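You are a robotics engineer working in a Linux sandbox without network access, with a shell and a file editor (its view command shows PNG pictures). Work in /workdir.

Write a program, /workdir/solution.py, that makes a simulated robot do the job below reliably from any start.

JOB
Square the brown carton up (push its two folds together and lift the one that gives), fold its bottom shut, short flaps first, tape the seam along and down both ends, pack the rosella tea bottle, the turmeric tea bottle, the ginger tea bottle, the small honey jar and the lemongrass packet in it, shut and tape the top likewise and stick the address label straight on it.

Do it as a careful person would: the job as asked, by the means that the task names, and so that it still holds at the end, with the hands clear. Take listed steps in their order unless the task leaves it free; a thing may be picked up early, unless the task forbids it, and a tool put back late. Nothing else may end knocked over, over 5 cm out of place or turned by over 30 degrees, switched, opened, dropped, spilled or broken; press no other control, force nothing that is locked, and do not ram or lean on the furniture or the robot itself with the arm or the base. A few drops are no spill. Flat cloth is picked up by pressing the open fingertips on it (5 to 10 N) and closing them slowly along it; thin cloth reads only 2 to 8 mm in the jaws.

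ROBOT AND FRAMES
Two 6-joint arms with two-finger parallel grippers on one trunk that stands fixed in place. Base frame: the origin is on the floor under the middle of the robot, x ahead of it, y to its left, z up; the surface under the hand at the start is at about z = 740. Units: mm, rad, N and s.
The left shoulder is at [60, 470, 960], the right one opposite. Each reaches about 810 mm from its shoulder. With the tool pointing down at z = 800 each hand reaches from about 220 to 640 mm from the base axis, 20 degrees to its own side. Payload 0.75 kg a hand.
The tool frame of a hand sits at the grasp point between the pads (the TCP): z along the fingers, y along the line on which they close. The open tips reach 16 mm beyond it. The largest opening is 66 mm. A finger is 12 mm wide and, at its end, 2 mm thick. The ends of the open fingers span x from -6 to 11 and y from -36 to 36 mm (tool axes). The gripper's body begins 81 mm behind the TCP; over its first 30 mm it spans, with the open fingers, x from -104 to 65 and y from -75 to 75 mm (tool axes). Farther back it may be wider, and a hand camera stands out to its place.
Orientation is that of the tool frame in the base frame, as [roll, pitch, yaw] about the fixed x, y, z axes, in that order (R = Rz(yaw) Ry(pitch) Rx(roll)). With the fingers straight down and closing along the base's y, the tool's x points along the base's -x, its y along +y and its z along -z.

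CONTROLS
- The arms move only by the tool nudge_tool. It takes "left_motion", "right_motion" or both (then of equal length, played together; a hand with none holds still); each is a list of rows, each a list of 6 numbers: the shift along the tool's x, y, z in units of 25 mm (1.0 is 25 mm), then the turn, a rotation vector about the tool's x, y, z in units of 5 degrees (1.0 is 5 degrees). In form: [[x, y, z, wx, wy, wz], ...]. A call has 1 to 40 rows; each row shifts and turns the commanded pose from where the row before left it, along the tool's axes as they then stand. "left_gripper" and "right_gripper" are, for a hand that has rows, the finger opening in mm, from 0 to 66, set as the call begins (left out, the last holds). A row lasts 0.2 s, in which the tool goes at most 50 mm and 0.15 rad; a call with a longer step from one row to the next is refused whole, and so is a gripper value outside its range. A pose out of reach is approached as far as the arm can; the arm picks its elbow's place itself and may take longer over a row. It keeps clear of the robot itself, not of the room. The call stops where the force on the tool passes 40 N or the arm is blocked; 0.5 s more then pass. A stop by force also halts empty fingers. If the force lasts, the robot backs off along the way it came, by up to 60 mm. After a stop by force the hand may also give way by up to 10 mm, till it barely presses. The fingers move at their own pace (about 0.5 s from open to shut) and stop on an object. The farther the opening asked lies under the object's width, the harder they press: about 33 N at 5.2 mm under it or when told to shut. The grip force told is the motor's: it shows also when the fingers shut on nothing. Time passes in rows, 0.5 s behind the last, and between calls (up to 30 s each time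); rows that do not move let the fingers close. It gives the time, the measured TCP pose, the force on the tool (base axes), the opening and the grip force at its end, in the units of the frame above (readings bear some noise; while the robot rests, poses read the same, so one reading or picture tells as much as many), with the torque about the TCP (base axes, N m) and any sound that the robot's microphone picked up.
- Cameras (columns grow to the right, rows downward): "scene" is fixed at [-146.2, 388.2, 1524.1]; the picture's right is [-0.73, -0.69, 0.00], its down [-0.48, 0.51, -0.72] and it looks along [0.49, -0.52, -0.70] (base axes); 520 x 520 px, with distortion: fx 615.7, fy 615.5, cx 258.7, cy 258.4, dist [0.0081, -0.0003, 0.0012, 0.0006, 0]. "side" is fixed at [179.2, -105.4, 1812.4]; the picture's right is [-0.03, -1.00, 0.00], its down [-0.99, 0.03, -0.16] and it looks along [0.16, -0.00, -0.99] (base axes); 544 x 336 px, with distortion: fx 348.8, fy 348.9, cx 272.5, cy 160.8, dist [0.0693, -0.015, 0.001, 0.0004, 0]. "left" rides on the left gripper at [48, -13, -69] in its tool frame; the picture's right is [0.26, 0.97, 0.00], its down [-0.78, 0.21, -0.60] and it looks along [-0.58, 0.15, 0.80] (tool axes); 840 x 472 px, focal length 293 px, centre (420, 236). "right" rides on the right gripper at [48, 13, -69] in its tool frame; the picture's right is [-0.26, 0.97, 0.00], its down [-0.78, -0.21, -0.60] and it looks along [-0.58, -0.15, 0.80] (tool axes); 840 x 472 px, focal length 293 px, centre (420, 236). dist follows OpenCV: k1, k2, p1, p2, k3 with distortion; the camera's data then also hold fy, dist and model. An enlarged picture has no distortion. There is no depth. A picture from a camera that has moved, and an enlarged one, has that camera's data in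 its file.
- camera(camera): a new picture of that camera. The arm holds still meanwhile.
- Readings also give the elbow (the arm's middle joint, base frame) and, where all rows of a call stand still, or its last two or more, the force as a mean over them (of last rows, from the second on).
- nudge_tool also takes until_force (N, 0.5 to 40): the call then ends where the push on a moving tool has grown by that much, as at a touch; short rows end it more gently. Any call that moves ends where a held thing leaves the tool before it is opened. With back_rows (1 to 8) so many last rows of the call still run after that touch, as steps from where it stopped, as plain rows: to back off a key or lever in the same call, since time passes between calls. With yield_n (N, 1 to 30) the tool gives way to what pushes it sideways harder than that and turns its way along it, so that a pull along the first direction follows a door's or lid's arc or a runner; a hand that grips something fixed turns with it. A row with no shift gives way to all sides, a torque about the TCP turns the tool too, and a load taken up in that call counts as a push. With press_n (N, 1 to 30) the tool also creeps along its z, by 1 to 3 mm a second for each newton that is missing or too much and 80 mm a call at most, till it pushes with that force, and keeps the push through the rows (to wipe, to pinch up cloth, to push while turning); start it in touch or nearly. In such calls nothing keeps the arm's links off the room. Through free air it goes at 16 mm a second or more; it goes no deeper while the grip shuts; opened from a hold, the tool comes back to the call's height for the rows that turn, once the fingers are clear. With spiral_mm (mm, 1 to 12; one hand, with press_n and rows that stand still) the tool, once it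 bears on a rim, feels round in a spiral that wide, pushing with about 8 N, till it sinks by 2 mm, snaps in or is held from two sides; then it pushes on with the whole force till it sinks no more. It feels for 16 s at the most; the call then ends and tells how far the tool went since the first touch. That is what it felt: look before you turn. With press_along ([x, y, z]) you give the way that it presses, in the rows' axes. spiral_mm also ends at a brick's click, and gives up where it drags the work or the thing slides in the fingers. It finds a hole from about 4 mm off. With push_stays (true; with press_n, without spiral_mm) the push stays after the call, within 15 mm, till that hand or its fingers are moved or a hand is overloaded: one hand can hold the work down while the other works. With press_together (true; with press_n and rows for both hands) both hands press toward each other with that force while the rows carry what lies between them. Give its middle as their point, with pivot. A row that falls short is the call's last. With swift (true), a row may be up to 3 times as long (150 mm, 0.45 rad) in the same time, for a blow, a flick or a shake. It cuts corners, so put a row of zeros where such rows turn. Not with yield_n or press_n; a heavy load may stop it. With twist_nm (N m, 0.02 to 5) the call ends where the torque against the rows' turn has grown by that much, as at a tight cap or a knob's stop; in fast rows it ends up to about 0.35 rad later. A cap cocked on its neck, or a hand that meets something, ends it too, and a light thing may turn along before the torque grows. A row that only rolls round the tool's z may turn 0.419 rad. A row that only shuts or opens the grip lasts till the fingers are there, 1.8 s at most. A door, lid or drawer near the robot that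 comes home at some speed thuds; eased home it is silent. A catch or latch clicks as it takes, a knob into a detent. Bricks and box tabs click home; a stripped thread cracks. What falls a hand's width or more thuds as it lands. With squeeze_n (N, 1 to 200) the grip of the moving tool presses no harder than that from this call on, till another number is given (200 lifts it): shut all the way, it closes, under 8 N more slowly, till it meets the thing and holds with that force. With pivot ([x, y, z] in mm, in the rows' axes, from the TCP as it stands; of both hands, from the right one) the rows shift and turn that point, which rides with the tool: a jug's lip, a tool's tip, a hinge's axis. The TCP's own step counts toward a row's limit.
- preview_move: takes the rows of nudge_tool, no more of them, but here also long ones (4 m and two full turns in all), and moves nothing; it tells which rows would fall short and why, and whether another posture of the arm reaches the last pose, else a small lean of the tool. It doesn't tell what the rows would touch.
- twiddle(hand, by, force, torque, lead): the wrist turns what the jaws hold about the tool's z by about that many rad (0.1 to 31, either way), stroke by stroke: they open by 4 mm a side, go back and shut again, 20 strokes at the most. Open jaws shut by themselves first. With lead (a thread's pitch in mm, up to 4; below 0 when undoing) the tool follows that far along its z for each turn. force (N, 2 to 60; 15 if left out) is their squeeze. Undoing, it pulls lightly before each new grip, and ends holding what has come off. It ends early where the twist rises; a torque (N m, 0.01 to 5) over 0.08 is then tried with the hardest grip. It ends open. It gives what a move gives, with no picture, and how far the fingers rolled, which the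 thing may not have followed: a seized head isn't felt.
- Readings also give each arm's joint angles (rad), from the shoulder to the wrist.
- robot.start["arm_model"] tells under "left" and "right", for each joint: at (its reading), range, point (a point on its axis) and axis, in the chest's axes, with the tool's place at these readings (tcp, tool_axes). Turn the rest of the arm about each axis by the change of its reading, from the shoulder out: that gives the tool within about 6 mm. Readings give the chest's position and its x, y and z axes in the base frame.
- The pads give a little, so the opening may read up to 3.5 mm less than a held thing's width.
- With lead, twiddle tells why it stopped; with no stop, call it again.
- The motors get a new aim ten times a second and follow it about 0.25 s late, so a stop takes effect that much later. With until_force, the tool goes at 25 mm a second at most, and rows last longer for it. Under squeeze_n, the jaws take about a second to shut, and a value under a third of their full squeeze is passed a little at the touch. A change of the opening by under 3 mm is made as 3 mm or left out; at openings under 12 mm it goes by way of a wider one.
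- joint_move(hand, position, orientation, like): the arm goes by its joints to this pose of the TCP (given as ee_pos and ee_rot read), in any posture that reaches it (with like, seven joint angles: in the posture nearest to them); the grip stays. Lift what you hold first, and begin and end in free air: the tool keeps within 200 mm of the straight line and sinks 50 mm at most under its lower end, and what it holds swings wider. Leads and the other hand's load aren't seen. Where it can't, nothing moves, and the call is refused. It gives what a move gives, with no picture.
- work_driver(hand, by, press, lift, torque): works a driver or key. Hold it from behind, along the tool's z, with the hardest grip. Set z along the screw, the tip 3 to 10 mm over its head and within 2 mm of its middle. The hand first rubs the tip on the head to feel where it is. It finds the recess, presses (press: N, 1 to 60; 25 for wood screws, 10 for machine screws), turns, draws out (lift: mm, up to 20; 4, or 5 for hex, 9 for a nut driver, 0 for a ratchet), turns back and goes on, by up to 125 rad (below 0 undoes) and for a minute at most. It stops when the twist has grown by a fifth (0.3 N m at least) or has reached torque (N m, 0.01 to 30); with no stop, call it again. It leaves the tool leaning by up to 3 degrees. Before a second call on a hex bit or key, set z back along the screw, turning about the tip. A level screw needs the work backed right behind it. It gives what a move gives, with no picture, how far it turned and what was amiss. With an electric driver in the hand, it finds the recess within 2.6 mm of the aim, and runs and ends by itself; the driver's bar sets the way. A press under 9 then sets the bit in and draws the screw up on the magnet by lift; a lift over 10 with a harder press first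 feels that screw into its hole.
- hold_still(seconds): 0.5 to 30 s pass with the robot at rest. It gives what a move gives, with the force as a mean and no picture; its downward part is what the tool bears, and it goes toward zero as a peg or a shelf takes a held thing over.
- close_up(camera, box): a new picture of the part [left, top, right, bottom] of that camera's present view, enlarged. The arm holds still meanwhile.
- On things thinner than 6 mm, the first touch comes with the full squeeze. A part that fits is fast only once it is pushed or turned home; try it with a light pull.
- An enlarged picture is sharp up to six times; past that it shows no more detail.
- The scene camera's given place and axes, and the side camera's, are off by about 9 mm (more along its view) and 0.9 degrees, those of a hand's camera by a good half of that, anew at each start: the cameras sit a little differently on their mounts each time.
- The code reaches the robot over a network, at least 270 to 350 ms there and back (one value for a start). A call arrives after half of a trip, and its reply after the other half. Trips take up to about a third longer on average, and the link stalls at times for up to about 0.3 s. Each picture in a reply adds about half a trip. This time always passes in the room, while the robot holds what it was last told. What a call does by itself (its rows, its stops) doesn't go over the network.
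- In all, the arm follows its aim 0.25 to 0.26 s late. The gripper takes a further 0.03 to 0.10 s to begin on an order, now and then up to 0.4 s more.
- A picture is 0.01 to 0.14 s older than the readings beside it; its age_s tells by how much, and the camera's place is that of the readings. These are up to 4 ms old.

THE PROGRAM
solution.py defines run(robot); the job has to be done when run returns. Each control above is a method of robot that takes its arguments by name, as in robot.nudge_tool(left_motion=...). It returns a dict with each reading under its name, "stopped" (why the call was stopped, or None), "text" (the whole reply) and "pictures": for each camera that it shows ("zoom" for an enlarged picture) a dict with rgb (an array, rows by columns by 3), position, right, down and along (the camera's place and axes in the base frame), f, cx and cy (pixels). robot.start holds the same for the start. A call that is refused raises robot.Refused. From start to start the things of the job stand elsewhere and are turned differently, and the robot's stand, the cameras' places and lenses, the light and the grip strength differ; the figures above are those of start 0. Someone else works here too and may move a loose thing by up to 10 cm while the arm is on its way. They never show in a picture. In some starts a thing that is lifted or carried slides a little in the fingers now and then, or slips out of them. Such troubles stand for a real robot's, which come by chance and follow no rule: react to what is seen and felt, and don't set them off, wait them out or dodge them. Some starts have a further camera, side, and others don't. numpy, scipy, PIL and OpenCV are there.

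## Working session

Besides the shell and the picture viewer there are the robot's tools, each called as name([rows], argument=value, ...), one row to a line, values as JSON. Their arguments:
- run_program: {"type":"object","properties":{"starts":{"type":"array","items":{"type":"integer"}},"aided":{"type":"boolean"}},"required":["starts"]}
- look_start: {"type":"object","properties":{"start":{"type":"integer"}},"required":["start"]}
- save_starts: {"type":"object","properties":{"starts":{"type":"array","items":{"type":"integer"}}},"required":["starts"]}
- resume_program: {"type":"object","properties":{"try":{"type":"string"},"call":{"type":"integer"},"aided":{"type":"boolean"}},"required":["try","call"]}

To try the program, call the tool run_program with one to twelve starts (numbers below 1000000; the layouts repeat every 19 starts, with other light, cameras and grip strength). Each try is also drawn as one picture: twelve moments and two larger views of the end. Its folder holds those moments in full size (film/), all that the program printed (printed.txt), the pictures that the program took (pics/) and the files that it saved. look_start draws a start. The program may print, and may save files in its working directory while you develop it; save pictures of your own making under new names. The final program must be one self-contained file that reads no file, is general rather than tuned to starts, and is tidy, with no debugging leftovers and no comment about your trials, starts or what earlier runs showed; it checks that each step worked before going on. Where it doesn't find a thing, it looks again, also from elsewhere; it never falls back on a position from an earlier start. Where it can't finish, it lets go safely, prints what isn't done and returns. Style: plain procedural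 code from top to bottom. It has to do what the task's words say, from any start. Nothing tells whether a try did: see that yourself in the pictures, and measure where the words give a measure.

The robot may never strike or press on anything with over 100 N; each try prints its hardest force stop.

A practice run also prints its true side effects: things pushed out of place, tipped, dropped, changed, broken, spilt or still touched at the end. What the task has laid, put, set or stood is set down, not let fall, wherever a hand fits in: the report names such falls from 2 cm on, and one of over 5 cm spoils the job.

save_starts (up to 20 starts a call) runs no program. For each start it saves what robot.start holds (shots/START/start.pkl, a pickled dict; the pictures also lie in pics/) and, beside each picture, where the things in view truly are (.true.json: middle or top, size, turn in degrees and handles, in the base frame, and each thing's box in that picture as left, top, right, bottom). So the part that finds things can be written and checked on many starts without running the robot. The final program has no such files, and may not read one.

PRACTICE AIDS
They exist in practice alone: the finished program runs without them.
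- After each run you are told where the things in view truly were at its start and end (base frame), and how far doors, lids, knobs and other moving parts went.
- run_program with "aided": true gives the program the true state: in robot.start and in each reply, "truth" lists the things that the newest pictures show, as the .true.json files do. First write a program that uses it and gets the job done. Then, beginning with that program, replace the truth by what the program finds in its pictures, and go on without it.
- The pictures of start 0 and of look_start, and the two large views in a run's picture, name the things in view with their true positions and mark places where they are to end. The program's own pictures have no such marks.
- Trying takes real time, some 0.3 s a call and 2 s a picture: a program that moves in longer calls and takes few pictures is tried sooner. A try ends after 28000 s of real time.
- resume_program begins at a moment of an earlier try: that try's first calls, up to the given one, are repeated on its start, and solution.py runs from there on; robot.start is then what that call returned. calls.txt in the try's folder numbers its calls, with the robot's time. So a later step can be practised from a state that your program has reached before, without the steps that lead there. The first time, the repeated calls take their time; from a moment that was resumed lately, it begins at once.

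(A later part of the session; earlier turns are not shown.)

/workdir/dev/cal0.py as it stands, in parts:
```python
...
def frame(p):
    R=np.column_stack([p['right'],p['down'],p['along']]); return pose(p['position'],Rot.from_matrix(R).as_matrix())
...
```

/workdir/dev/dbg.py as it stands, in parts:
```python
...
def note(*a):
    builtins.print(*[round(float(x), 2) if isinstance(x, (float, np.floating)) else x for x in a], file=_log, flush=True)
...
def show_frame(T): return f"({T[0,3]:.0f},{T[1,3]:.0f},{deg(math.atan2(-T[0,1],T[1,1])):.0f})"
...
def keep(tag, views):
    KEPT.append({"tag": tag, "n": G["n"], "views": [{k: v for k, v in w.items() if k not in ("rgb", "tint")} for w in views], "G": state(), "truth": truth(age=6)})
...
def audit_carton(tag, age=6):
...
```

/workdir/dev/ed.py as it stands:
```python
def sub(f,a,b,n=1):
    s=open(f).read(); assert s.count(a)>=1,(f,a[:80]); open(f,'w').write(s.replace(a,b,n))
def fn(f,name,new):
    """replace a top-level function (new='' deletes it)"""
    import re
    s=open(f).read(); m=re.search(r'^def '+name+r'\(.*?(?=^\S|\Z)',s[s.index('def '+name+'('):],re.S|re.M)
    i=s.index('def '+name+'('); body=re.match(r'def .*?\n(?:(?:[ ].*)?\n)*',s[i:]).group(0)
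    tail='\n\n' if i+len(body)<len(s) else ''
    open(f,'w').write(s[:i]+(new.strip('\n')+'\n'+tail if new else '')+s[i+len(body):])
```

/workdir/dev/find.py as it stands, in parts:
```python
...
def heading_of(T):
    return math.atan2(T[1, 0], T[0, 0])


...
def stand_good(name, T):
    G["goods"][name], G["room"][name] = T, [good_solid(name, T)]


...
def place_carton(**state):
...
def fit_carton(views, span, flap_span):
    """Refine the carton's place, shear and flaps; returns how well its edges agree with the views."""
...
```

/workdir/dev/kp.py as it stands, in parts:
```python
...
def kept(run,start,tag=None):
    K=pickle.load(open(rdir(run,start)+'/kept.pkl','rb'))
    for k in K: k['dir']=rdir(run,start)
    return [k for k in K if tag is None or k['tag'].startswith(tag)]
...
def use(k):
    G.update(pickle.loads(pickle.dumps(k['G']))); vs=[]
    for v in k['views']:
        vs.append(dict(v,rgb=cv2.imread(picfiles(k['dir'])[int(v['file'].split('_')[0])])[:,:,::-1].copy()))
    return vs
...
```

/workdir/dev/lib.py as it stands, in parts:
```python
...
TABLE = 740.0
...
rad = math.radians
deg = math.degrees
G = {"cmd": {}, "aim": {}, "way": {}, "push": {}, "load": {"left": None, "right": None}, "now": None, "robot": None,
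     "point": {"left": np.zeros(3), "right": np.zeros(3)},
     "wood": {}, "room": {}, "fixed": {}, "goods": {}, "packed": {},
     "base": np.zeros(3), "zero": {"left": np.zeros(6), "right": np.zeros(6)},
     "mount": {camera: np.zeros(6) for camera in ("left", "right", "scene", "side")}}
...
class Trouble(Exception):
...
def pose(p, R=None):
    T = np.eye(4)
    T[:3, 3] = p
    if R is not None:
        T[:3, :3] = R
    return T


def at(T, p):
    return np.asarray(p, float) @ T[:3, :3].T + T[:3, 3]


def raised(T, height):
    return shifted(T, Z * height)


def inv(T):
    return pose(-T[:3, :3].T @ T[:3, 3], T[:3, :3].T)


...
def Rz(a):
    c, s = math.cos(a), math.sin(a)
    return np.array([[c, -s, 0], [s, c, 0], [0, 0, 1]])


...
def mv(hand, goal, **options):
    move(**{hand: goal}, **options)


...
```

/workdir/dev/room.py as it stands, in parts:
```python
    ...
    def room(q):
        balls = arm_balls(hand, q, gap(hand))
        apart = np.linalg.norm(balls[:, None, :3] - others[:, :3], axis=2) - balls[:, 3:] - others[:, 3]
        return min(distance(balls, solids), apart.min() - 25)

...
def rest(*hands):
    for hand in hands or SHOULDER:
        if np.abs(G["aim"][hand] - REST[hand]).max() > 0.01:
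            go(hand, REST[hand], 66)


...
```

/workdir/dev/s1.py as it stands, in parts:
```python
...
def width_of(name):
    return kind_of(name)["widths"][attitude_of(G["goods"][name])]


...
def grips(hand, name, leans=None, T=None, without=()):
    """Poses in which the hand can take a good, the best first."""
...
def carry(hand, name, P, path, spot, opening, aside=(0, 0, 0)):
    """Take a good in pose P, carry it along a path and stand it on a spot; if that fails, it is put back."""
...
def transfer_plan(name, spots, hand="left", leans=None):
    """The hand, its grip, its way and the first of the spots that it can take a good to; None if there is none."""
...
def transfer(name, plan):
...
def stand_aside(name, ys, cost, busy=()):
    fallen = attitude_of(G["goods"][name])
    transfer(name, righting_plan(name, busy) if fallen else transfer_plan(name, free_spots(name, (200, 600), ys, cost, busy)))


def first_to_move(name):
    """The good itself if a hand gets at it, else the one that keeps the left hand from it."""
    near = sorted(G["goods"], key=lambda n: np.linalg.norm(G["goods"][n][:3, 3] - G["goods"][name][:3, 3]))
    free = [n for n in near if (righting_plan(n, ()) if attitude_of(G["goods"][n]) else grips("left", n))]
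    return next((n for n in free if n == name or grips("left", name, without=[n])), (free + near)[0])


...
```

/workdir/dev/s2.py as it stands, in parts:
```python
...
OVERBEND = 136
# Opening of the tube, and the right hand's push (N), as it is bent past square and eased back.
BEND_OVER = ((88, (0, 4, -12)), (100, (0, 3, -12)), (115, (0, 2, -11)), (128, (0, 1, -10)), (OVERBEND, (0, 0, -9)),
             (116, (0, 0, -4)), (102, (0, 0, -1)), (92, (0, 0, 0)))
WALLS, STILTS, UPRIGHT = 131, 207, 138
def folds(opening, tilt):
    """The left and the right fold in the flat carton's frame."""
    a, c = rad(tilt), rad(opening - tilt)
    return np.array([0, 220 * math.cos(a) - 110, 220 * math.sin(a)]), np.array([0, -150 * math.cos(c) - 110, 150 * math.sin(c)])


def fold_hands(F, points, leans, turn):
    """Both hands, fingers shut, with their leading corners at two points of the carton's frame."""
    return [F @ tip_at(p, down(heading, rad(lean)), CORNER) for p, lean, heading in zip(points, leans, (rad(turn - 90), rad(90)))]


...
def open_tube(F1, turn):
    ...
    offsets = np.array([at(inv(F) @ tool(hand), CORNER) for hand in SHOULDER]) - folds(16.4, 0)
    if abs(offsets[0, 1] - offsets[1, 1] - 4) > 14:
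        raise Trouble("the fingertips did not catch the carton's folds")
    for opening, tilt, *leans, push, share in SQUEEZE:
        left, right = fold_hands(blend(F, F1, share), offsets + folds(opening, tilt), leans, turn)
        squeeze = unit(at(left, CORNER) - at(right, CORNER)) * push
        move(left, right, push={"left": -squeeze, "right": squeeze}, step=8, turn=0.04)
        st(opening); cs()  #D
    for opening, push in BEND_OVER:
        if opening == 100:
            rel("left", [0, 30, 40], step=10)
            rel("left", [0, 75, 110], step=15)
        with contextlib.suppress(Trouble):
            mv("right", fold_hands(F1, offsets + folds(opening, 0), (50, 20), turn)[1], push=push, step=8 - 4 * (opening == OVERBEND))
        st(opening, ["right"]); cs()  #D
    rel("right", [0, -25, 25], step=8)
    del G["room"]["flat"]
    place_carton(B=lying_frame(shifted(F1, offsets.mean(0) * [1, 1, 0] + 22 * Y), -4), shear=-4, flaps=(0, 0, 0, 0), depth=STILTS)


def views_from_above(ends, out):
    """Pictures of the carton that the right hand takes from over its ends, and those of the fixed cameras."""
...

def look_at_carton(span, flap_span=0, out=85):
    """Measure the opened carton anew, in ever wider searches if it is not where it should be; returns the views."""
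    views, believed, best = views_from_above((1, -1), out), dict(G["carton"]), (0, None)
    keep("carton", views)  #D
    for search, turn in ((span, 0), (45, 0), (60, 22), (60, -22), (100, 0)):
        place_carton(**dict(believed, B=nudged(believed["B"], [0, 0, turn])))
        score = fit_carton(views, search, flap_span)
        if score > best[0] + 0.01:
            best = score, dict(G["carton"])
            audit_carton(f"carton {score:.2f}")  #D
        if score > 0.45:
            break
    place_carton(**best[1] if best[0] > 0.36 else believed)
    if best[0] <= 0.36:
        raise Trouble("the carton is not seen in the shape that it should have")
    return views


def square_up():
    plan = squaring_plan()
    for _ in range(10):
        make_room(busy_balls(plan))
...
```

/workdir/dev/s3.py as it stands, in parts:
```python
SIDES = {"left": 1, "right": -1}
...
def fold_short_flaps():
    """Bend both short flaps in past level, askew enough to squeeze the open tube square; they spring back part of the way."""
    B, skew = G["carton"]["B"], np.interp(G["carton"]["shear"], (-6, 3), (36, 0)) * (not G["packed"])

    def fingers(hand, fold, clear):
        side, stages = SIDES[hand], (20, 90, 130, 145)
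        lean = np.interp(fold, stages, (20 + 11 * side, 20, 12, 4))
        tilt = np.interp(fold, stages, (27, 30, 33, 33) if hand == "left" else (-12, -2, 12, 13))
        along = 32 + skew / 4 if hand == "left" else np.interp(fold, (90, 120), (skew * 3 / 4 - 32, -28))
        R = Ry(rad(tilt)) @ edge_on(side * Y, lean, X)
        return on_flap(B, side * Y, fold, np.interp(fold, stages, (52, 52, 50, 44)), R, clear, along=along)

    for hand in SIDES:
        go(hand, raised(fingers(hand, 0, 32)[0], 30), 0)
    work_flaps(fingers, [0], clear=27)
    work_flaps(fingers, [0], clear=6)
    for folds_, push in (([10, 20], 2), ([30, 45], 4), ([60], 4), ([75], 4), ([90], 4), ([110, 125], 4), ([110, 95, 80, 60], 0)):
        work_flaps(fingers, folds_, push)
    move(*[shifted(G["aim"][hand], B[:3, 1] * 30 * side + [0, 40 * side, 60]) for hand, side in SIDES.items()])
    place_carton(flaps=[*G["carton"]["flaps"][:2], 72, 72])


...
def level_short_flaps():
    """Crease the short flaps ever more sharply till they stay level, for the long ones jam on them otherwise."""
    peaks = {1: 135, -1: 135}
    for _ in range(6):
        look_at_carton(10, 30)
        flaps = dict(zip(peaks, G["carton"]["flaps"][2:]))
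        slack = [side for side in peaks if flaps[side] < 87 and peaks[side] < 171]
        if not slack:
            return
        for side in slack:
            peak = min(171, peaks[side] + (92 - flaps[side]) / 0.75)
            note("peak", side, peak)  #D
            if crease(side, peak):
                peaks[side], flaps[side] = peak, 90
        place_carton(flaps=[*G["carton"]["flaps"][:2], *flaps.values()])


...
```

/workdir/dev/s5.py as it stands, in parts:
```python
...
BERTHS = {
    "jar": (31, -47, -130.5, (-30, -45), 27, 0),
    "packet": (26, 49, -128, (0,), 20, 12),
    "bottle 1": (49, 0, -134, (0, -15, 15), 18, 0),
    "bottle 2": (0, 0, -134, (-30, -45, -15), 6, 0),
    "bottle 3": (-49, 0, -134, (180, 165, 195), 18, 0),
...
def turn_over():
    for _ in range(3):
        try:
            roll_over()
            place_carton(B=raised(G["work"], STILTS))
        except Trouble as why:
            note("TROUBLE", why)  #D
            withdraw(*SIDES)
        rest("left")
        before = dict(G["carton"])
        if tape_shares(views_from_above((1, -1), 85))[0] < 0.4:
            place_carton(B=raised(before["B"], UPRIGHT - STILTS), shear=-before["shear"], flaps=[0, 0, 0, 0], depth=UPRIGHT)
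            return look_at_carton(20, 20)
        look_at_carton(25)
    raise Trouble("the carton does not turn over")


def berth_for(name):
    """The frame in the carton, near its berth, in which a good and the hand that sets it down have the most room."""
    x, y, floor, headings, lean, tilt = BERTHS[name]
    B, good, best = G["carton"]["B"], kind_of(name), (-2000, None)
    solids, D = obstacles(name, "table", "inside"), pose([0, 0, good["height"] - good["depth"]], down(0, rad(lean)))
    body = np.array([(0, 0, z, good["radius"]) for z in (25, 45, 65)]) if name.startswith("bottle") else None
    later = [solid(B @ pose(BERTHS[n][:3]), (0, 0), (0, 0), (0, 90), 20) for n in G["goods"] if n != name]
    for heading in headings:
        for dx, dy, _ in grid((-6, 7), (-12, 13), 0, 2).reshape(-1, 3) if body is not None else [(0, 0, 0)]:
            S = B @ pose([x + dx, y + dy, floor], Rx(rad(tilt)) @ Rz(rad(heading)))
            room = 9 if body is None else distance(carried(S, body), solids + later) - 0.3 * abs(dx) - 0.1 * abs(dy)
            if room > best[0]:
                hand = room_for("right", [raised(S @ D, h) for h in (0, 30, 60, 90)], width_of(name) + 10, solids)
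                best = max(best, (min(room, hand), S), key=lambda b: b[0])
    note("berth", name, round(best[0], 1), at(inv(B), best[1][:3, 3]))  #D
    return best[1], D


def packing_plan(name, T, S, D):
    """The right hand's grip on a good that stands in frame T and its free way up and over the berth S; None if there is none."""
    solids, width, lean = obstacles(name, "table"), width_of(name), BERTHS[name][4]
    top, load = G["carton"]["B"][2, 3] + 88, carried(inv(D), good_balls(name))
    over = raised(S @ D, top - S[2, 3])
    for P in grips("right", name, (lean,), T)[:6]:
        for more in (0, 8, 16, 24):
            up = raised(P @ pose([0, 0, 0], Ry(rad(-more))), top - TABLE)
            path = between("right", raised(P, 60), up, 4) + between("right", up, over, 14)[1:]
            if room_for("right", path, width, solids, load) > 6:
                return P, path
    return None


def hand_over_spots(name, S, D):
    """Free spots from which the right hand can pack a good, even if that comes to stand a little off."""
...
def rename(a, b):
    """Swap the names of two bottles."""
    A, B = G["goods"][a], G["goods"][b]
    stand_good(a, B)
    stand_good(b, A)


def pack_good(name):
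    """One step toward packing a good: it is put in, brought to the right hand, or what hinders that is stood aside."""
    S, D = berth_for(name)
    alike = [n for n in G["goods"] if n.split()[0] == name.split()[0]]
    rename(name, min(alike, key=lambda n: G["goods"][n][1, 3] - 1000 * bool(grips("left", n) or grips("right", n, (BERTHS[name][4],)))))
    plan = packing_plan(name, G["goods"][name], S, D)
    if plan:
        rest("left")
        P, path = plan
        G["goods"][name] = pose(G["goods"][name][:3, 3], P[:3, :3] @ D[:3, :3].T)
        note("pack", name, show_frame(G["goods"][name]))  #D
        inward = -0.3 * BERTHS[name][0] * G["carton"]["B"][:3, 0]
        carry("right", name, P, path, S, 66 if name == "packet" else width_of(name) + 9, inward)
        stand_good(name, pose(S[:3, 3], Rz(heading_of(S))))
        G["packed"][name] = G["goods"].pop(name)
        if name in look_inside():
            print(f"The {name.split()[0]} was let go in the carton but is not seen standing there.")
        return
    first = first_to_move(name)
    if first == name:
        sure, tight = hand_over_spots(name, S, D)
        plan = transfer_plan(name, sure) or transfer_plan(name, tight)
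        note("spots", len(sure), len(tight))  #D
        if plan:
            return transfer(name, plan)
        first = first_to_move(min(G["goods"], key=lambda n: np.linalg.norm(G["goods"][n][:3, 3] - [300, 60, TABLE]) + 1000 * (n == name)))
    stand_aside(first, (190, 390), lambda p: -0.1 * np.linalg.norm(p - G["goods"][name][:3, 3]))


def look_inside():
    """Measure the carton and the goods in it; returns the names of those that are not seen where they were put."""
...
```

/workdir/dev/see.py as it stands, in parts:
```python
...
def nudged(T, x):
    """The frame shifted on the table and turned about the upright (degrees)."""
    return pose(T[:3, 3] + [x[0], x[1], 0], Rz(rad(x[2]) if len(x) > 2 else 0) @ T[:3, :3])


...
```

```bash
cd /workdir/dev; for s in 7 10 18; do echo "=== $s"; ./lg 082 $s | grep -B7 -A6 "held thing left" | cut -c1-170; done; for s in 7 15; do echo "=== $s"; ./lg 082 $s | grep -B7 -A3 "does not follow" | cut -c1-190; done
```

```text
=== 7
 true [26.9 50.3 -101.] tilt 0
berth bottle 1 5.8 [49. 2. -134.]
spots 30 35
transfer left bottle 1 0 (330,180,-0) -> 0 (335,80,-0) lift 30 lean 0
last look bottle 0.84 [-0.3 2.4] 0.0
took bottle 1 #790 t=1551 |l [330 185 847] e=[0 3 0] F=[0 -1 5] g=28.3
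trouble #791 t=1553 |l [331 180 878] e=[0 0 0] F=[1 -2 1] g=0.0
TROUBLE a move was stopped (stopped in row 4 (left hand): the held thing left the tool; the commanded pose is now the measured one)
carton 0.49 #801 (370,-162,69) shear 4 flaps [-40 -32 0 3] | off [48.2 144.7 5.5] yaw 0.4 th 87 [-33.5, -37.1, -0.0, 0.0]
inside jar 0.27 [31. -47.]
 true [29.9 -47.4 -98.] tilt 0
inside packet 0.83 [27.7 49.7]
 true [26.4 49.6 -101.] tilt 0
berth bottle 1 5.3 [49. -0. -134.]
=== 10
berth jar 9 [31. -47. -130.5]
spots 40 0
transfer left jar 0 (501,207,-0) -> 0 (320,80,-90) lift 90 lean 0
last look jar 0.76 [0.4 1.2] 0.0
took jar #579 t=1180 |l [502 208 797] e=[0 1 -1] F=[-1 0 3] g=49.0
trouble #580 t=1184 |l [501 208 890] e=[0 0 0] F=[7 -4 2] g=18.2
 GOODS OFF small [549. 241. 765.] tilt 90 off 58
TROUBLE a move was stopped (stopped in row 10 (left hand): the held thing left the tool; the commanded pose is now the measured one)
carton 0.52 #590 (368,-162,68) shear 3 flaps [-39 -33 1 -1] | off [52.8 143.4 5.5] yaw 0.1 th 87 [-32.7, -36.8, 0.0, 0.0]
 missing ['jar'] 4
 missing ['jar'] 5
 jar 1 1.07 0.63
 GOODS OFF small [549. 241. 765.] tilt 90 off 31
transfer left jar 1 (524,222,37) -> 1 (529,227,60) lift 30 lean 0
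=== 18
last look jar 0.21 [-1.7 -4.3] 0.0
TROUBLE the jar is not where it was
transfer left jar 0 (325,9,-0) -> 0 (425,240,-0) lift 90 lean 0
last look jar 0.84 [-1.2 -2.2] 0.0
took jar #104 t=235 |l [324 8 798] e=[0 1 0] F=[3 -4 6] g=48.8
trouble #105 t=237 |l [324 9 856] e=[0 0 0] F=[2 -4 1] g=0.0
 GOODS OFF small [316. 8. 772.] tilt 0 off 10
TROUBLE a move was stopped (stopped in row 7 (left hand): the held thing left the tool; the commanded pose is now the measured one)
transfer left jar 0 (316,9,-0) -> 0 (425,240,-0) lift 90 lean 0
last look jar 0.84 [-1.8 -2.2] 0.0
took jar #123 t=265 |l [316 8 797] e=[0 1 -1] F=[-3 6 4] g=49.0
held jar [-4.5 0.1 10.8] 0.69 SLID
 held off: before [2.5 1.6 -0.7] after [1.8 4.4 -11.5] tilt 0 0.6 4.0
set 10 #135 t=285 |l [427 243 797] e=[1 1 12] F=[-6 5 27] g=48.8
=== 7
gauge [1.5 8.4 0.3 1.3] 0.46
 gun off: centre [-18.2 -3. -1.7] roller [-20.5 -9. -0.5]
roll #1149 [-101 13 0] [0 0] fk [-1 -112 20] rip true [0 -124 1] g 21.7
roll #1150 [-101 20 0] [1 -8] fk [-7 -112 20] true [-6 -122 1] g 21.7
roll #1151 [-101 20 0] [1 -8] fk [-7 -112 20] true [-6 -124 0] g 21.7
roll #1152 [-80 20 0] [1 -8] fk [-16 -105 4] rip true [-9 -129 -17] g 22.4
roll #1153 [-48 4 0] [1 -8] fk [-18 -82 -11] true [-12 -130 -30] g 24.5
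TROUBLE the tape gun does not follow the carton
gauge [6.4 -9.5 3. -0.5] 0.4
 gun off: centre [-31.1 -3.2 -4.6] roller [-34.2 -10.5 -12.1]
gun turned by 14
=== 15
roll #1028 [124 -15 60] [0 0] fk [-1 126 -14] true [-2 124 -11] g 21.7
roll #1029 [124 -15 60] [-8 0] fk [0 120 -7] rip true [-2 123 -10] g 22.1
roll #1030 [124 -33 60] [-8 0] fk [9 120 -9] true [-5 124 -11] g 22.2
roll #1031 [124 -33 60] [-9.5 0.] fk [9 121 -9] true [-5 124 -11] g 22.1
roll #1032 [124 -33 60] [-11. 0.] fk [9 121 -9] true [-5 123 -10] g 22.1
roll #1033 [124 -53 60] [-11. 0.] fk [14 125 -17] true [-5 125 -13] g 21.8
roll #1034 [124 -53 48] [-6.5 0.] fk [16 127 -17] true [-3 124 -10] g 21.8
TROUBLE the tape gun does not follow the carton
gauge [-0.2 -1. 0.9 0.] 0.6
 gun off: centre [2.2 -1.5 1.4] roller [1. -4.6 0.9]
gun turned by 0
```

```bash
cd /workdir/dev; cat > t20.py <<'EOF'
exec(open('/workdir/dev/kp.py').read())
for s in map(int,sys.argv[1:]):
  for k in kept(82,s,'carton'):
    if k['G']['step'] not in (3,7) or max(k['G']['carton']['flaps'][:2])>30: continue
    out=[]
    for span in (30,60):
        v=use(k); sc=fit_carton(v,10,span); out.append(np.round(G['carton']['flaps']).astype(int))
    tr=[round(t['now']) for n,t in k['truth'].items() if 'flap' in n and t.get('now') is not None and ('bottom' if k['G']['carton']['depth']>200 else 'top') in n]
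    if np.abs(out[0]-out[1]).max()>3: print(s,k['n'],np.round(k['G']['carton']['flaps']),*out,tr,flush=True)
EOF
(python3 t20.py 3 4 5 6 7 > /tmp/o1 &  python3 t20.py 10 13 15 17 18 21 > /tmp/o2; wait); sleep 20; cat /tmp/o1 /tmp/o2; cat lib.py | sed -n 95,322p
```

```text
LIMITS = np.array([[-3.054, 3.054], [-1.815, 1.221], [0.2, 3.106], [-3.054, 3.054], [-1.832, 2.199], [-3.054, 3.054]])
STIFFNESS = np.array([67.0, 200.0, 240.0, 80.0, 140.0, 10.0])
TOOL = np.array([[0, 0, 1], [0, 1, 0], [-1, 0, 0]], float)


def fk(hand, q):
    """Tool pose, elbow and wrist for the six joint angles."""
    s = -1 if hand == "left" else 1
    R = Rz(s * q[0])
    elbow = SHOULDER[hand] + G["base"] + R @ Ry(q[1] + BEND) @ Z * UPPER
    R = R @ Ry(q[1] + q[2] - math.pi / 2)
    wrist = elbow + R @ X * FORE
    R = R @ Rx(s * q[3]) @ Ry(q[4]) @ Rx(s * q[5])
    return pose(wrist + R @ X * HAND, R @ TOOL), elbow, wrist


def ik(hand, T, flip=False):
    """Joint angles (elbow up) for a tool pose, or None where the wrist cannot get there."""
    s = -1 if hand == "left" else 1
    w = T[:3, 3] - T[:3, 2] * HAND - SHOULDER[hand] - G["base"]
    d = np.linalg.norm(w)
    if not 60 < d < UPPER + FORE:
        return None
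    heading = math.atan2(w[1], w[0])
    up = math.atan2(math.hypot(w[0], w[1]), w[2]) - math.acos((UPPER ** 2 + d * d - FORE ** 2) / (2 * UPPER * d))
    q1 = up - BEND
    q2 = math.pi - math.acos((UPPER ** 2 + FORE ** 2 - d * d) / (2 * UPPER * FORE)) + BEND
    M = (Rz(heading) @ Ry(q1 + q2 - math.pi / 2)).T @ T[:3, :3] @ TOOL.T
    k = -1 if flip else 1
    q4 = k * math.acos(np.clip(M[0, 0], -1, 1))
    q3 = math.atan2(k * M[1, 0], -k * M[2, 0])
    q5 = math.atan2(k * M[0, 1], k * M[0, 2])
    return np.array([s * heading, q1, q2, s * q3, q4, s * q5])


def within(q, margin):
    return (q > LIMITS[:, 0] + margin).all() and (q < LIMITS[:, 1] - margin).all()


def follow(hand, poses, q, margin=0.02):
    """The joints along a path from q on, or None if it leaves their range or makes the wrist jump."""
    out = []
    for T in poses:
        options = [a for a in (ik(hand, T), ik(hand, T, True)) if a is not None]
        if not options:
            return None
        new = min(options, key=lambda a: np.abs(a - q).sum())
        if np.abs(new - q).max() > 1.2 or not within(new - G["zero"][hand], margin):
            G["why"] = (len(out), q.round(2).tolist(), new.round(2).tolist())
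            return None
        q = new
        out.append(q)
    return np.array(out)


def read_joints(hand):
    return np.delete(np.array(G["now"][hand + "_joint angles"]), 2)


def read_tool(hand):
    now = G["now"]
    return pose(now[hand + "_ee_pos"] + G["base"], Rot.from_euler("xyz", now[hand + "_ee_rot"]).as_matrix())


def joints(hand):
    return read_joints(hand) + G["zero"][hand]


def tool(hand):
    """Where the tool truly is: its reading, corrected by the joints' zeros."""
    return fk(hand, joints(hand))[0] @ inv(fk(hand, read_joints(hand))[0]) @ read_tool(hand)


def force(hand):
    return np.array(G["now"][hand + "_contact_force"])


def gap(hand):
    return G["now"][hand + "_finger_gap"]


def call(name, **args):
    try:
        reply = getattr(G["robot"], name)(**args)
    except G["robot"].Refused as why:
        raise Trouble(f"a call was refused ({why})")
    if "left_ee_pos" in reply:
        G["now"] = reply
    G["last"] = reply
    return reply


def jacobian(hand, q, point=(0, 0, 0)):
    """How a point that rides with the tool shifts (mm) and turns for each joint's turn."""
    T = fk(hand, q)[0]
    moved = [fk(hand, q + 1e-5 * e)[0] for e in np.eye(6)]
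    return np.array([np.r_[at(M, point) - at(T, point), Rot.from_matrix(M[:3, :3] @ T[:3, :3].T).as_rotvec()] for M in moved]).T / 1e-5


def lag(hand, q, way):
    """How far the joints rest off their command, by sag and friction, after turning that way (-1 to 1)."""
    T, elbow, wrist = fk(hand, q)
    turn = q[0] * (-1 if hand == "left" else 1)
    e, w, t = ((p - SHOULDER[hand]) @ [math.cos(turn), math.sin(turn), 0] for p in (elbow, wrist, T[:3, 3]))
    upper, fore = (0.5 * e + w + 0.3 * t) / 1.8, (w + 0.4 * t) / 1.4 - e
    sag = np.array([0, 52e-6 * upper, 24e-6 * fore, 0, 0, 0])
    friction = np.array([0.0025, 38e-6 * abs(upper), 24e-6 * abs(fore), 0.002, 0.0035, 0.001])
    return sag - friction * way


def give(hand, q, push):
    """The joints' lead that makes the tool push with that force (N), its load's weight borne."""
    torque = jacobian(hand, q, G["point"][hand])[:3].T @ push if np.any(push) else np.zeros(6)
    if G["load"][hand]:
        weight, point = G["load"][hand]
        torque += jacobian(hand, q, point)[2] * weight
    return torque / 1000 / STIFFNESS


def count(a, b, step, turn):
    return max(1, math.ceil(np.linalg.norm(b[:3, 3] - a[:3, 3]) / step), math.ceil(turn_between(a, b) / turn))


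def rows(start, poses):
    out = []
    for T in poses:
        D = inv(start) @ T
        out.append([float(v) for v in np.r_[D[:3, 3] / 25, Rot.from_matrix(D[:3, :3]).as_rotvec() / rad(5)]])
        start = T
    return out


def per_hand(value, hand, default=None):
    return value.get(hand, default) if isinstance(value, dict) else default if value is None else value


def move(left=None, right=None, step=25.0, turn=0.11, grip=None, push=None, rest=0, **options):
    """Straight moves through the given poses; two hands' lists are played side by side.

    The commands lead the poses by the joints' sag and friction and by what the push at the end takes."""
    goals = {h: g if isinstance(g, list) else [g] for h, g in (("left", left), ("right", right)) if g is not None}
    poses = {h: [G["aim"][h]] for h in goals}
    for i in range(max(len(g) for g in goals.values())):
        ends = {h: (poses[h][-1], g[min(i, len(g) - 1)]) for h, g in goals.items()}
        n = max(count(a, b, step, turn) for a, b in ends.values())
        for h, (a, b) in ends.items():
            poses[h] += [blend(a, b, (k + 1) / n) for k in range(n)]
    plan = {}
    for h in goals:
        qs = follow(h, poses[h] + [poses[h][-1]] * rest, joints(h))
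        if qs is None:
            raise Trouble(f"the {h} hand cannot reach {np.round(poses[h][-1][:3, 3])}")
        way, before, after = G["way"][h], G["push"][h], np.array(per_hand(push, h, np.zeros(3)), float)
        plan[h] = []
        for k in range(1, len(qs)):
            way = np.clip(way + (qs[k] - qs[k - 1]) / 0.001, -1, 1)
            now = before + (after - before) * min(1, k / min(3, len(qs) - 1))
            q = qs[k] - lag(h, qs[k], way) + give(h, qs[k], now) - G["zero"][h]
            plan[h].append((fk(h, q)[0], fk(h, qs[k])[0], way, now))
    for i in range(0, len(plan[h]), 40):
        args = dict(options)
        for h in plan:
            args[h + "_motion"] = rows(G["cmd"][h], [p[0] for p in plan[h][i:i + 40]])
            if per_hand(grip, h) is not None:
                args[h + "_gripper"] = float(per_hand(grip, h))
        reply = call("nudge_tool", **args)
        stopped = reply["stopped"] or next((k for k in reply if "out of reach" in k), None)
        if stopped:
            forget()
            raise Trouble(f"a move was stopped ({stopped})")
        for h in plan:
            G["cmd"][h], G["aim"][h], G["way"][h], G["push"][h] = plan[h][i:i + 40][-1]


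def forget():
    """After a stop the commands are those under which the hands rest where they are."""
    for h in SHOULDER:
        q, still = joints(h), np.zeros(6)
        G["cmd"][h] = fk(h, q - lag(h, q, still) + give(h, q, np.zeros(3)) - G["zero"][h])[0]
        G["aim"][h], G["way"][h], G["push"][h] = tool(h), still, np.zeros(3)


def mv(hand, goal, **options):
    move(**{hand: goal}, **options)


def rel(hand, shift, **options):
    mv(hand, shifted(G["aim"][hand], shift), **options)


def between(hand, A, B, n=10):
    """Poses from A to B with the joints turning evenly."""
    a, b = ik(hand, A), ik(hand, B)
    return [A, B] if a is None or b is None else [fk(hand, q)[0] for q in np.linspace(a, b, n + 1)]


def settle(hand, T, mask=(1, 1, 1), tolerance=1.0):
    """Go to a pose and correct the aim by the readings; returns the aim's offset."""
    offset = np.zeros(3)
    for _ in range(3):
        mv(hand, shifted(T, offset), step=6)
        miss = (T[:3, 3] - tool(hand)[:3, 3]) * mask
        if np.abs(miss).max() < tolerance:
            break
        offset += miss
    return offset


def swing(hand, goal):
    """Turn the joints to these angles; this also ties the arm's command to a known pose."""
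    way = np.clip((goal - joints(hand)) / 0.005, -1, 1)
    q = goal - lag(hand, goal, way) + give(hand, goal, np.zeros(3)) - G["zero"][hand]
    T, C = fk(hand, goal)[0], fk(hand, q)[0]
    reply = call("joint_move", hand=hand, position=[float(v) for v in C[:3, 3] - G["base"]],
                 orientation=[float(v) for v in Rot.from_matrix(C[:3, :3]).as_euler("xyz")],
                 like=[float(v) for v in np.insert(q, 2, 0)])
    if reply["stopped"]:
        forget()
        raise Trouble(f"a move was stopped ({reply['stopped']})")
    G["cmd"][hand], G["aim"][hand], G["way"][hand], G["push"][hand] = C, T, way, np.zeros(3)


def begin(robot):
    G["robot"] = robot
    G["now"] = G["last"] = robot.start
    if "left_ee_pos" not in robot.start:
        call("hold_still", seconds=0.5)
    forget()
```

```bash
cd /workdir/dev; cat /tmp/o1 /tmp/o2; pgrep -af t20; timeout 500 python3 t20.py 9 3; echo done $?
```

```text
9 411 [-1. -3. 49. 61.] [-1 -3 49 61] [-1 -3 49 16] [156, -1, -1, 11]
done 0
```

```bash
cd /workdir/dev; mkdir -p bak82; cp lib.py cam.py cal.py see.py room.py find.py s[0-9].py bak82/; python3 - <<'EOF'
from ed import *
sub('s2.py','''# Opening of the tube, and the right hand's push (N), as it is bent past square and eased back.
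BEND_OVER = ((88, (0, 4, -12)), (100, (0, 3, -12)), (115, (0, 2, -11)), (128, (0, 1, -10)), (OVERBEND, (0, 0, -9)),
             (116, (0, 0, -4)), (102, (0, 0, -1)), (92, (0, 0, 0)))''',
'''# As the tube is bent past square and eased back: its opening, and the right fingertip's lead (mm) and push (N), leftward and upward.
BEND_OVER = ((88, (0, 0), (4, -12)), (100, (0, 0), (3, -12)), (115, (8, 5), (2, -7)), (128, (12, 3), (1, -6)), (OVERBEND, (5, 0), (0, -9)),
             (116, (6, 0), (0, -3)), (102, (4, 0), (0, -1)), (92, (2, 0), (0, 0)))''')
sub('s2.py','for opening, push in BEND_OVER:','for opening, lead, push in BEND_OVER:')
sub('s2.py','''            mv("right", fold_hands(F1, offsets + folds(opening, 0), (50, 20), turn)[1], push=push, step=8 - 4 * (opening == OVERBEND))''',
'''            right = fold_hands(F1, offsets + folds(opening, 0) + [0, *lead], (50, 20), turn)[1]
            mv("right", right, push=[0, *push], step=8 - 4 * (opening == OVERBEND))''')
sub('s2.py','offsets.mean(0) * [1, 1, 0] + 22 * Y','offsets.mean(0) * [1, 1, 0] + 26 * Y')
fn('s2.py','look_at_carton','''def look_at_carton(span, flap_span=0, out=85):
    """Measure the opened carton anew, in ever wider searches if it is not where it should be; returns the views."""
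    views, believed, best = views_from_above((1, -1), out), dict(G["carton"]), (0, None)
    keep("carton", views)  #D
    near = [(span, (0, 0, 0), 0), (45, (0, 0, 0), 0), (45, (0, 0, 0), -14), (60, (0, 0, 22), 0), (60, (0, 0, -22), 0), (100, (0, 0, 0), 0)]
    far = [(50, (x, y, turn), 0) for turn in (0, 25, -25, 50, -50, 75, -75) for x in (0, 70, -70) for y in (0, 70, -70)]
    for k, (search, shift, shear) in enumerate(near + far):
        if best[0] > (0.45 if k < len(near) else 0.36):
            break
        place_carton(**dict(believed, B=nudged(believed["B"], shift), shear=believed["shear"] + shear))
        score = fit_carton(views, search, flap_span)
        if score > best[0] + 0.01:
            best = score, dict(G["carton"])
            audit_carton(f"carton {score:.2f}")  #D
    place_carton(**best[1] if best[0] > 0.33 else believed)
    if best[0] <= 0.33:
        raise Trouble("the carton is not seen in the shape that it should have")
    if k > len(near):
        fit_carton(views, 25, flap_span)
    return views
''')
sub('s3.py','''    """Bend both short flaps in past level, askew enough to squeeze the open tube square; they spring back part of the way."""
    B, skew = G["carton"]["B"], np.interp(G["carton"]["shear"], (-6, 3), (36, 0)) * (not G["packed"])

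    def fingers(hand, fold, clear):
        side, stages = SIDES[hand], (20, 90, 130, 145)
''','''    """Bend both short flaps in past level, askew enough to squeeze the open tube square; they spring back part of the way."""
    B, skew = G["carton"]["B"], np.interp(G["carton"]["shear"], (-6, 3), (36, 0)) * (not G["packed"])
    flaps = dict(zip(SIDES, G["carton"]["flaps"][2:]))

    def fingers(hand, fold, clear):
        side, stages = SIDES[hand], (20, 90, 130, 145)
        if flaps[hand] > 55 and fold > 0:
            T, way = fingers(hand, 0, clear)
            return raised(T, -66), way * max(0, math.cos(rad(fold)))
        fold += max(0, flaps[hand]) * (1 - fold / 125) * (fold > 0)
''')
sub('s3.py','''        look_at_carton(10, 30)
        flaps = dict(zip(peaks, G["carton"]["flaps"][2:]))
''','''        look_at_carton(10, 60)
        flaps = dict(zip(peaks, G["carton"]["flaps"][2:]))
        if min(flaps.values()) < 45:
            raise Trouble("a short flap is not folded")
''')
sub('s3.py','peak = min(171, peaks[side] + (92 - flaps[side]) / 0.75)','peak = min(171, peaks[side] + min(32, (92 - flaps[side]) / 0.75))')
sub('s5.py','[0] < 0.4:','[0] < 0.85:')
sub('s5.py','"bottle 2": (0, 0, -134, (-30, -45, -15), 6, 0),','"bottle 2": (0, 0, -134, (-30, -45, -15), 12, 0),')
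sub('s5.py','''def berth_for(name):
    """The frame in the carton, near its berth, in which a good and the hand that sets it down have the most room."""
    x, y, floor, headings, lean, tilt = BERTHS[name]
''','''def berth_for(name, lean):
    """The most room that a good and the hand have near its berth, the good's frame there, and the hand's pose in that frame."""
    x, y, floor, headings, _, tilt = BERTHS[name]
''')
sub('s5.py','''    note("berth", name, round(best[0], 1), at(inv(B), best[1][:3, 3]))  #D
    return best[1], D''','''    note("berth", name, lean, round(best[0], 1), at(inv(B), best[1][:3, 3]))  #D
    return *best, D''')
sub('s5.py','width_of(name), BERTHS[name][4]\n','width_of(name), deg(math.acos(-D[2, 2]))\n')
fn('s5.py','pack_good','''def put_in(name, S, D, plan):
    """Carry a good into the carton with the right hand and see that it stands there."""
    rest("left")
    P, path = plan
    G["goods"][name] = pose(G["goods"][name][:3, 3], P[:3, :3] @ D[:3, :3].T)
    note("pack", name, show_frame(G["goods"][name]))  #D
    inward = -0.3 * BERTHS[name][0] * G["carton"]["B"][:3, 0]
    carry("right", name, P, path, S, 66 if name == "packet" else width_of(name) + 9, inward)
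    stand_good(name, pose(S[:3, 3], Rz(heading_of(S))))
    G["packed"][name] = G["goods"].pop(name)
    if name in look_inside():
        print(f"The {name.split()[0]} was let go in the carton but is not seen standing there.")


def pack_good(name):
    """One step toward packing a good: it is put in, brought to the right hand, or what hinders that is stood aside."""
    lean, alike = BERTHS[name][4], [n for n in G["goods"] if n.split()[0] == name.split()[0]]
    rename(name, min(alike, key=lambda n: G["goods"][n][1, 3] - 1000 * bool(grips("left", n) or grips("right", n, (lean,)))))
    berths = [berth_for(name, lean + more) for more in (0, 6)]
    berths = [(S, D) for room, S, D in berths if room >= min(4, berths[0][0])]
    for S, D in berths:
        plan = packing_plan(name, G["goods"][name], S, D)
        if plan:
            return put_in(name, S, D, plan)
    first = first_to_move(name)
    if first == name:
        for S, D in berths:
            sure, tight = hand_over_spots(name, S, D)
            plan = transfer_plan(name, sure) or transfer_plan(name, tight)
            note("spots", len(sure), len(tight))  #D
            if plan:
                return transfer(name, plan)
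        first = first_to_move(min(G["goods"], key=lambda n: np.linalg.norm(G["goods"][n][:3, 3] - [300, 60, TABLE]) + 1000 * (n == name)))
    stand_aside(first, (190, 390), lambda p: -0.1 * np.linalg.norm(p - G["goods"][name][:3, 3]))
''')
EOF
cat s6.py tail.py build.sh; sed -n 1,94p lib.py
```

```text
HANGING = ((-95, -19, 19, 95), (-69, 1.5, 32, 90), (95, 66, 43, -6))
LYING = ((-95, 95), (-95, 95), (0, 0))


def on_label(L, x, z, slope, askew, side):
    """The left hand, its jaws one over the other, with the fingertips at a point of a label's frame."""
    return L @ tip_at([x, 0, z], Ry(rad(slope)) @ Rz(rad(askew)) @ axes(X, side * Y), (2, 0, 15))


def label_place():
    """The frame of the label as it is to lie: along the seam, in the middle of a long flap."""
    return G["carton"]["B"] @ pose([-35, 0, 2.5], Rz(-math.pi / 2))


def peel_path(L, *hold):
    return [on_label(L, x - 43, z, *hold) for x, z in ((-30, 80), (-30, 0), (0, 0), (-5, 8), (-15, 25), (-35, 55), (-60, 90), (-60, 190))]


def laying_path(L, *hold):
    """The held end swings down about the free end, which sticks first; then the fingers slip off it."""
    arc = [(57 - math.sqrt(99.5 ** 2 - min(z, 62) ** 2), z) for z in (125, 78, 60, 45, 30, 18, 10)]
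    return [on_label(L, x, z, 22, *hold) for x, z in arc + [(-41.8 - back, 12) for back in (10, 20, 35, 60)]]


def label_plan():
    """The slope, the angle askew and the camera's side with which the left hand has the most room for the label."""
    solids, best = obstacles("table", "label"), (-2000, None)
    for askew in (0, -15, 15, -30, 30):
        for side in (1, -1):
            room = room_for("left", laying_path(label_place(), askew, side), 0, solids) + 12
            for slope in (20, 30, 40):
                free = min(12, room, room_for("left", peel_path(G["label"], slope, askew, side), 24, solids) + 8)
                best = max(best, (free - abs(askew) / 15 - slope / 10, (slope, askew, side)), key=lambda b: b[0])
    note("label plan", round(best[0], 1), best[1])  #D
    return best[1]


def take_label(*hold):
    """Pinch the label's free end and peel it off its feeder."""
    path = peel_path(G["label"], *hold)
    go("left", path[0], 24)
    mv("left", raised(path[1], 10), step=15)
    offset = settle("left", path[1])
    mv("left", shifted(path[2], offset), step=4)
    rel("left", [0, 0, 0], grip=0, rest=5, squeeze_n=200)
    st("label gripped", ["left"]); keep("label gripped", [picture("left")])  #D
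    mv("left", [shifted(T, offset) for T in path[3:-1]], step=4)
    mv("left", path[-1], step=12)


def press_label(L, x):
    """Press the label down across its width with the right hand's open fingertips."""
    R = down(math.pi, rad(25))
    mv("right", [L @ tip_at([at(inv(L), G["aim"]["right"][:3, 3])[0], 0, 14], R), L @ tip_at([x, 0, 14], R)], step=8)
    mv("right", L @ tip_at([x, 0, 1], R), step=4)
    mv("right", L @ tip_at([x, 0, 0], R), push=[0, 0, -8], rest=3)
    st(f"press {x}"); spy(); audit_label(L)  #D


def label_offset(views, shape):
    """How the label is shifted and turned from its place, or None if it is not seen there.

    Its shape is given by lengths along it, with how far ahead and how high each lies."""
    flat = grid((-95, 95), (-75, 75), 0, 1.5)
    ahead, height = (np.interp(flat[..., 0], shape[0], values) for values in shape[1:])
    white = chart(views, "white", at(label_place(), np.dstack([ahead, flat[..., 1], height])))
    score, T = places(white, flat, [((0, 0), (57, 38), 0)], np.radians(np.arange(-25, 26)))[0]
    note("label seen", round(score, 2), T[:2, 3], round(deg(heading_of(T))))  #D
    return raised(T, -TABLE) if score > 0.4 else None


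def bring_label(*hold):
    """Hold the label over its place; returns the path that lays it straight, or None if the jaws are empty."""
    L = label_place()
    path = laying_path(L, *hold)
    mv("left", between("left", G["aim"]["left"], path[0], 20), step=15)
    offset = settle("left", path[1])
    views = views_from_above((-1,), 135)
    keep("hanging label", views); audit_label(L)  #D
    T = label_offset(views, HANGING)
    if T is None:
        return None
    straight = laying_path(L @ inv(shifted(T, -X * T[0, 3])), *hold)
    if (abs(T[1, 3]) > 4 or abs(heading_of(T)) > rad(2.5)) and room_for("left", straight, 0, obstacles("table", "label")) > -20:
        path = straight
    return [shifted(P, offset) for P in path]


def lay_label(path):
    L = label_place()
    mv("left", path[1:7], step=4)
    go("right", L @ tip_at([45, 0, 50], down(math.pi, rad(25))), 44)
    press_label(L, 38)
    press_label(L, 0)
    set_grip("left", 12)
    mv("left", path[7:], step=3)
    rel("left", [-20, 60, 70])
    press_label(L, -38)
    rel("right", [0, 0, 0], rest=2)
    rel("right", [0, 0, 60], step=10)


def stick_label():
    for _ in range(4):
        rest()
        G["label"] = sought(find_label, "label", views_of(G["label"][:3, 3], 200))
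        hold = label_plan()
        try:
            take_label(*hold)
        except Trouble as why:
            note("TROUBLE", why)  #D
            set_grip("left", 24)
            withdraw("left")
            continue
        path = bring_label(*hold[1:])
        if path:
            break
    else:
        raise Trouble("the label does not come off its feeder")
    lay_label(path)
    rest("left")
    views = look_at_carton(10)
    keep("labelled", views); audit_label(label_place())  #D
    rest()
    T = label_offset(views, LYING)
    if T is None or abs(heading_of(T)) > rad(8):
        raise Trouble("the label does not lie straight on the carton")


def let_go():
    """Lower whatever a hand still holds till it rests on something, open and draw back."""
    for hand in SHOULDER:
        try:
            forget()
            while 1 < gap(hand) < 55 and G["now"][hand + "_grasp_force"] > 3 and (tool(hand) - G["aim"][hand])[2, 3] < 5:
                rel(hand, [0, 0, -8], step=4)
            G["load"][hand] = None
            set_grip(hand, 66, squeeze_n=200)
            withdraw(hand)
            rest(hand)
        except Trouble as why:
            print(f"The {hand} hand stays where it is: {why}.")


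STEPS = [("finding the things", survey), ("squaring the carton up", square_up), ("standing it up", stand_up),
         ("folding the bottom", fold_flaps), ("taping the bottom", tape_seam), ("turning it over", turn_over), ("packing", pack),
         ("folding the top", fold_flaps), ("taping the top", tape_seam), ("sticking the label on", stick_label)]


def run(robot):
    begin(robot)
    for i, (name, step) in enumerate(STEPS):
        if i < G.get("step", 0) or i > G.get("until", 99): continue  #D
        G["step"] = i; note("==", i, name, G["n"], round(G["now"]["time_s"]))  #D
        try:
            step()
        except Trouble as why:
            note("FAILED", why, G.get("why")); raise  #D
            print(f"Stopped because {why}. Not done: {', '.join(name for name, _ in STEPS[i:])}.")
            return let_go()
    print("The carton is packed, taped and labelled.")


_run = run
def run(robot):
    for t in robot.start.get("truth", []): TRUTH[t["name"]] = dict(t, n=G["n"])
    try:
        _run(robot)
    except Exception:
        import traceback
        note("CRASH", [l.strip()[:150] for l in traceback.format_exc().splitlines() if not set(l) <= set(" ~^") and 'File' not in l][3:], G.get("why"))
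    note("END", G["n"], round(G["now"]["time_s"]), "MB", resource.getrusage(0).ru_maxrss // 1024)
    if REC: REC[-1]["G"] = state()
    pickle.dump(REC, open("rec.pkl", "wb")); pickle.dump(KEPT, open("kept.pkl", "wb"))
#!/bin/sh
# usage: build.sh [res.py] exp.py  -> solution.py (dev build)
cd /workdir/dev; cat lib.py cam.py cal.py see.py room.py find.py s[0-9].py dbg.py "$@" tail.py > ../solution.py; python3 -m py_compile ../solution.py
import contextlib
import itertools
import math
import numpy as np
import cv2
from scipy.spatial.transform import Rotation as Rot

TABLE = 740.0
X, Y, Z = np.eye(3)
rad = math.radians
deg = math.degrees
G = {"cmd": {}, "aim": {}, "way": {}, "push": {}, "load": {"left": None, "right": None}, "now": None, "robot": None,
     "point": {"left": np.zeros(3), "right": np.zeros(3)},
     "wood": {}, "room": {}, "fixed": {}, "goods": {}, "packed": {},
     "base": np.zeros(3), "zero": {"left": np.zeros(6), "right": np.zeros(6)},
     "mount": {camera: np.zeros(6) for camera in ("left", "right", "scene", "side")}}
SHOULDER = {"left": np.array([60.0, 470.0, 960.0]), "right": np.array([60.0, -470.0, 960.0])}


class Trouble(Exception):
    pass


def unit(v):
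    v = np.asarray(v, float)
    return v / np.linalg.norm(v)


def rotv(axis, angle):
    return Rot.from_rotvec(unit(axis) * angle).as_matrix()


def pose(p, R=None):
    T = np.eye(4)
    T[:3, 3] = p
    if R is not None:
        T[:3, :3] = R
    return T


def at(T, p):
    return np.asarray(p, float) @ T[:3, :3].T + T[:3, 3]


def raised(T, height):
    return shifted(T, Z * height)


def inv(T):
    return pose(-T[:3, :3].T @ T[:3, 3], T[:3, :3].T)


def shifted(T, d):
    return pose(T[:3, 3] + np.asarray(d, float), T[:3, :3])


def axes(z, x):
    """Tool axes with the fingers along z and the camera's side toward x."""
    z = unit(z)
    x = unit(np.asarray(x, float) - np.dot(x, z) * z)
    return np.column_stack([x, np.cross(z, x), z])


def down(heading, lean=0.0):
    """Fingers down, the back of the hand toward heading, the tips leaning that way."""
    h = np.array([math.cos(heading), math.sin(heading), 0.0])
    return axes(-Z * math.cos(lean) + h * math.sin(lean), -h * math.cos(lean) - Z * math.sin(lean))


def blend(A, B, t):
    w = Rot.from_matrix(A[:3, :3].T @ B[:3, :3]).as_rotvec()
    return pose(A[:3, 3] + t * (B[:3, 3] - A[:3, 3]), A[:3, :3] @ Rot.from_rotvec(w * t).as_matrix())


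def turn_between(A, B):
    return Rot.from_matrix(A[:3, :3].T @ B[:3, :3]).magnitude()


def Rx(a):
    c, s = math.cos(a), math.sin(a)
    return np.array([[1, 0, 0], [0, c, -s], [0, s, c]])


def Ry(a):
    c, s = math.cos(a), math.sin(a)
    return np.array([[c, 0, s], [0, 1, 0], [-s, 0, c]])


def Rz(a):
    c, s = math.cos(a), math.sin(a)
    return np.array([[c, -s, 0], [s, c, 0], [0, 0, 1]])


UPPER, FORE, HAND, BEND = 305.9, 300.0, 199.7, 0.1974
```

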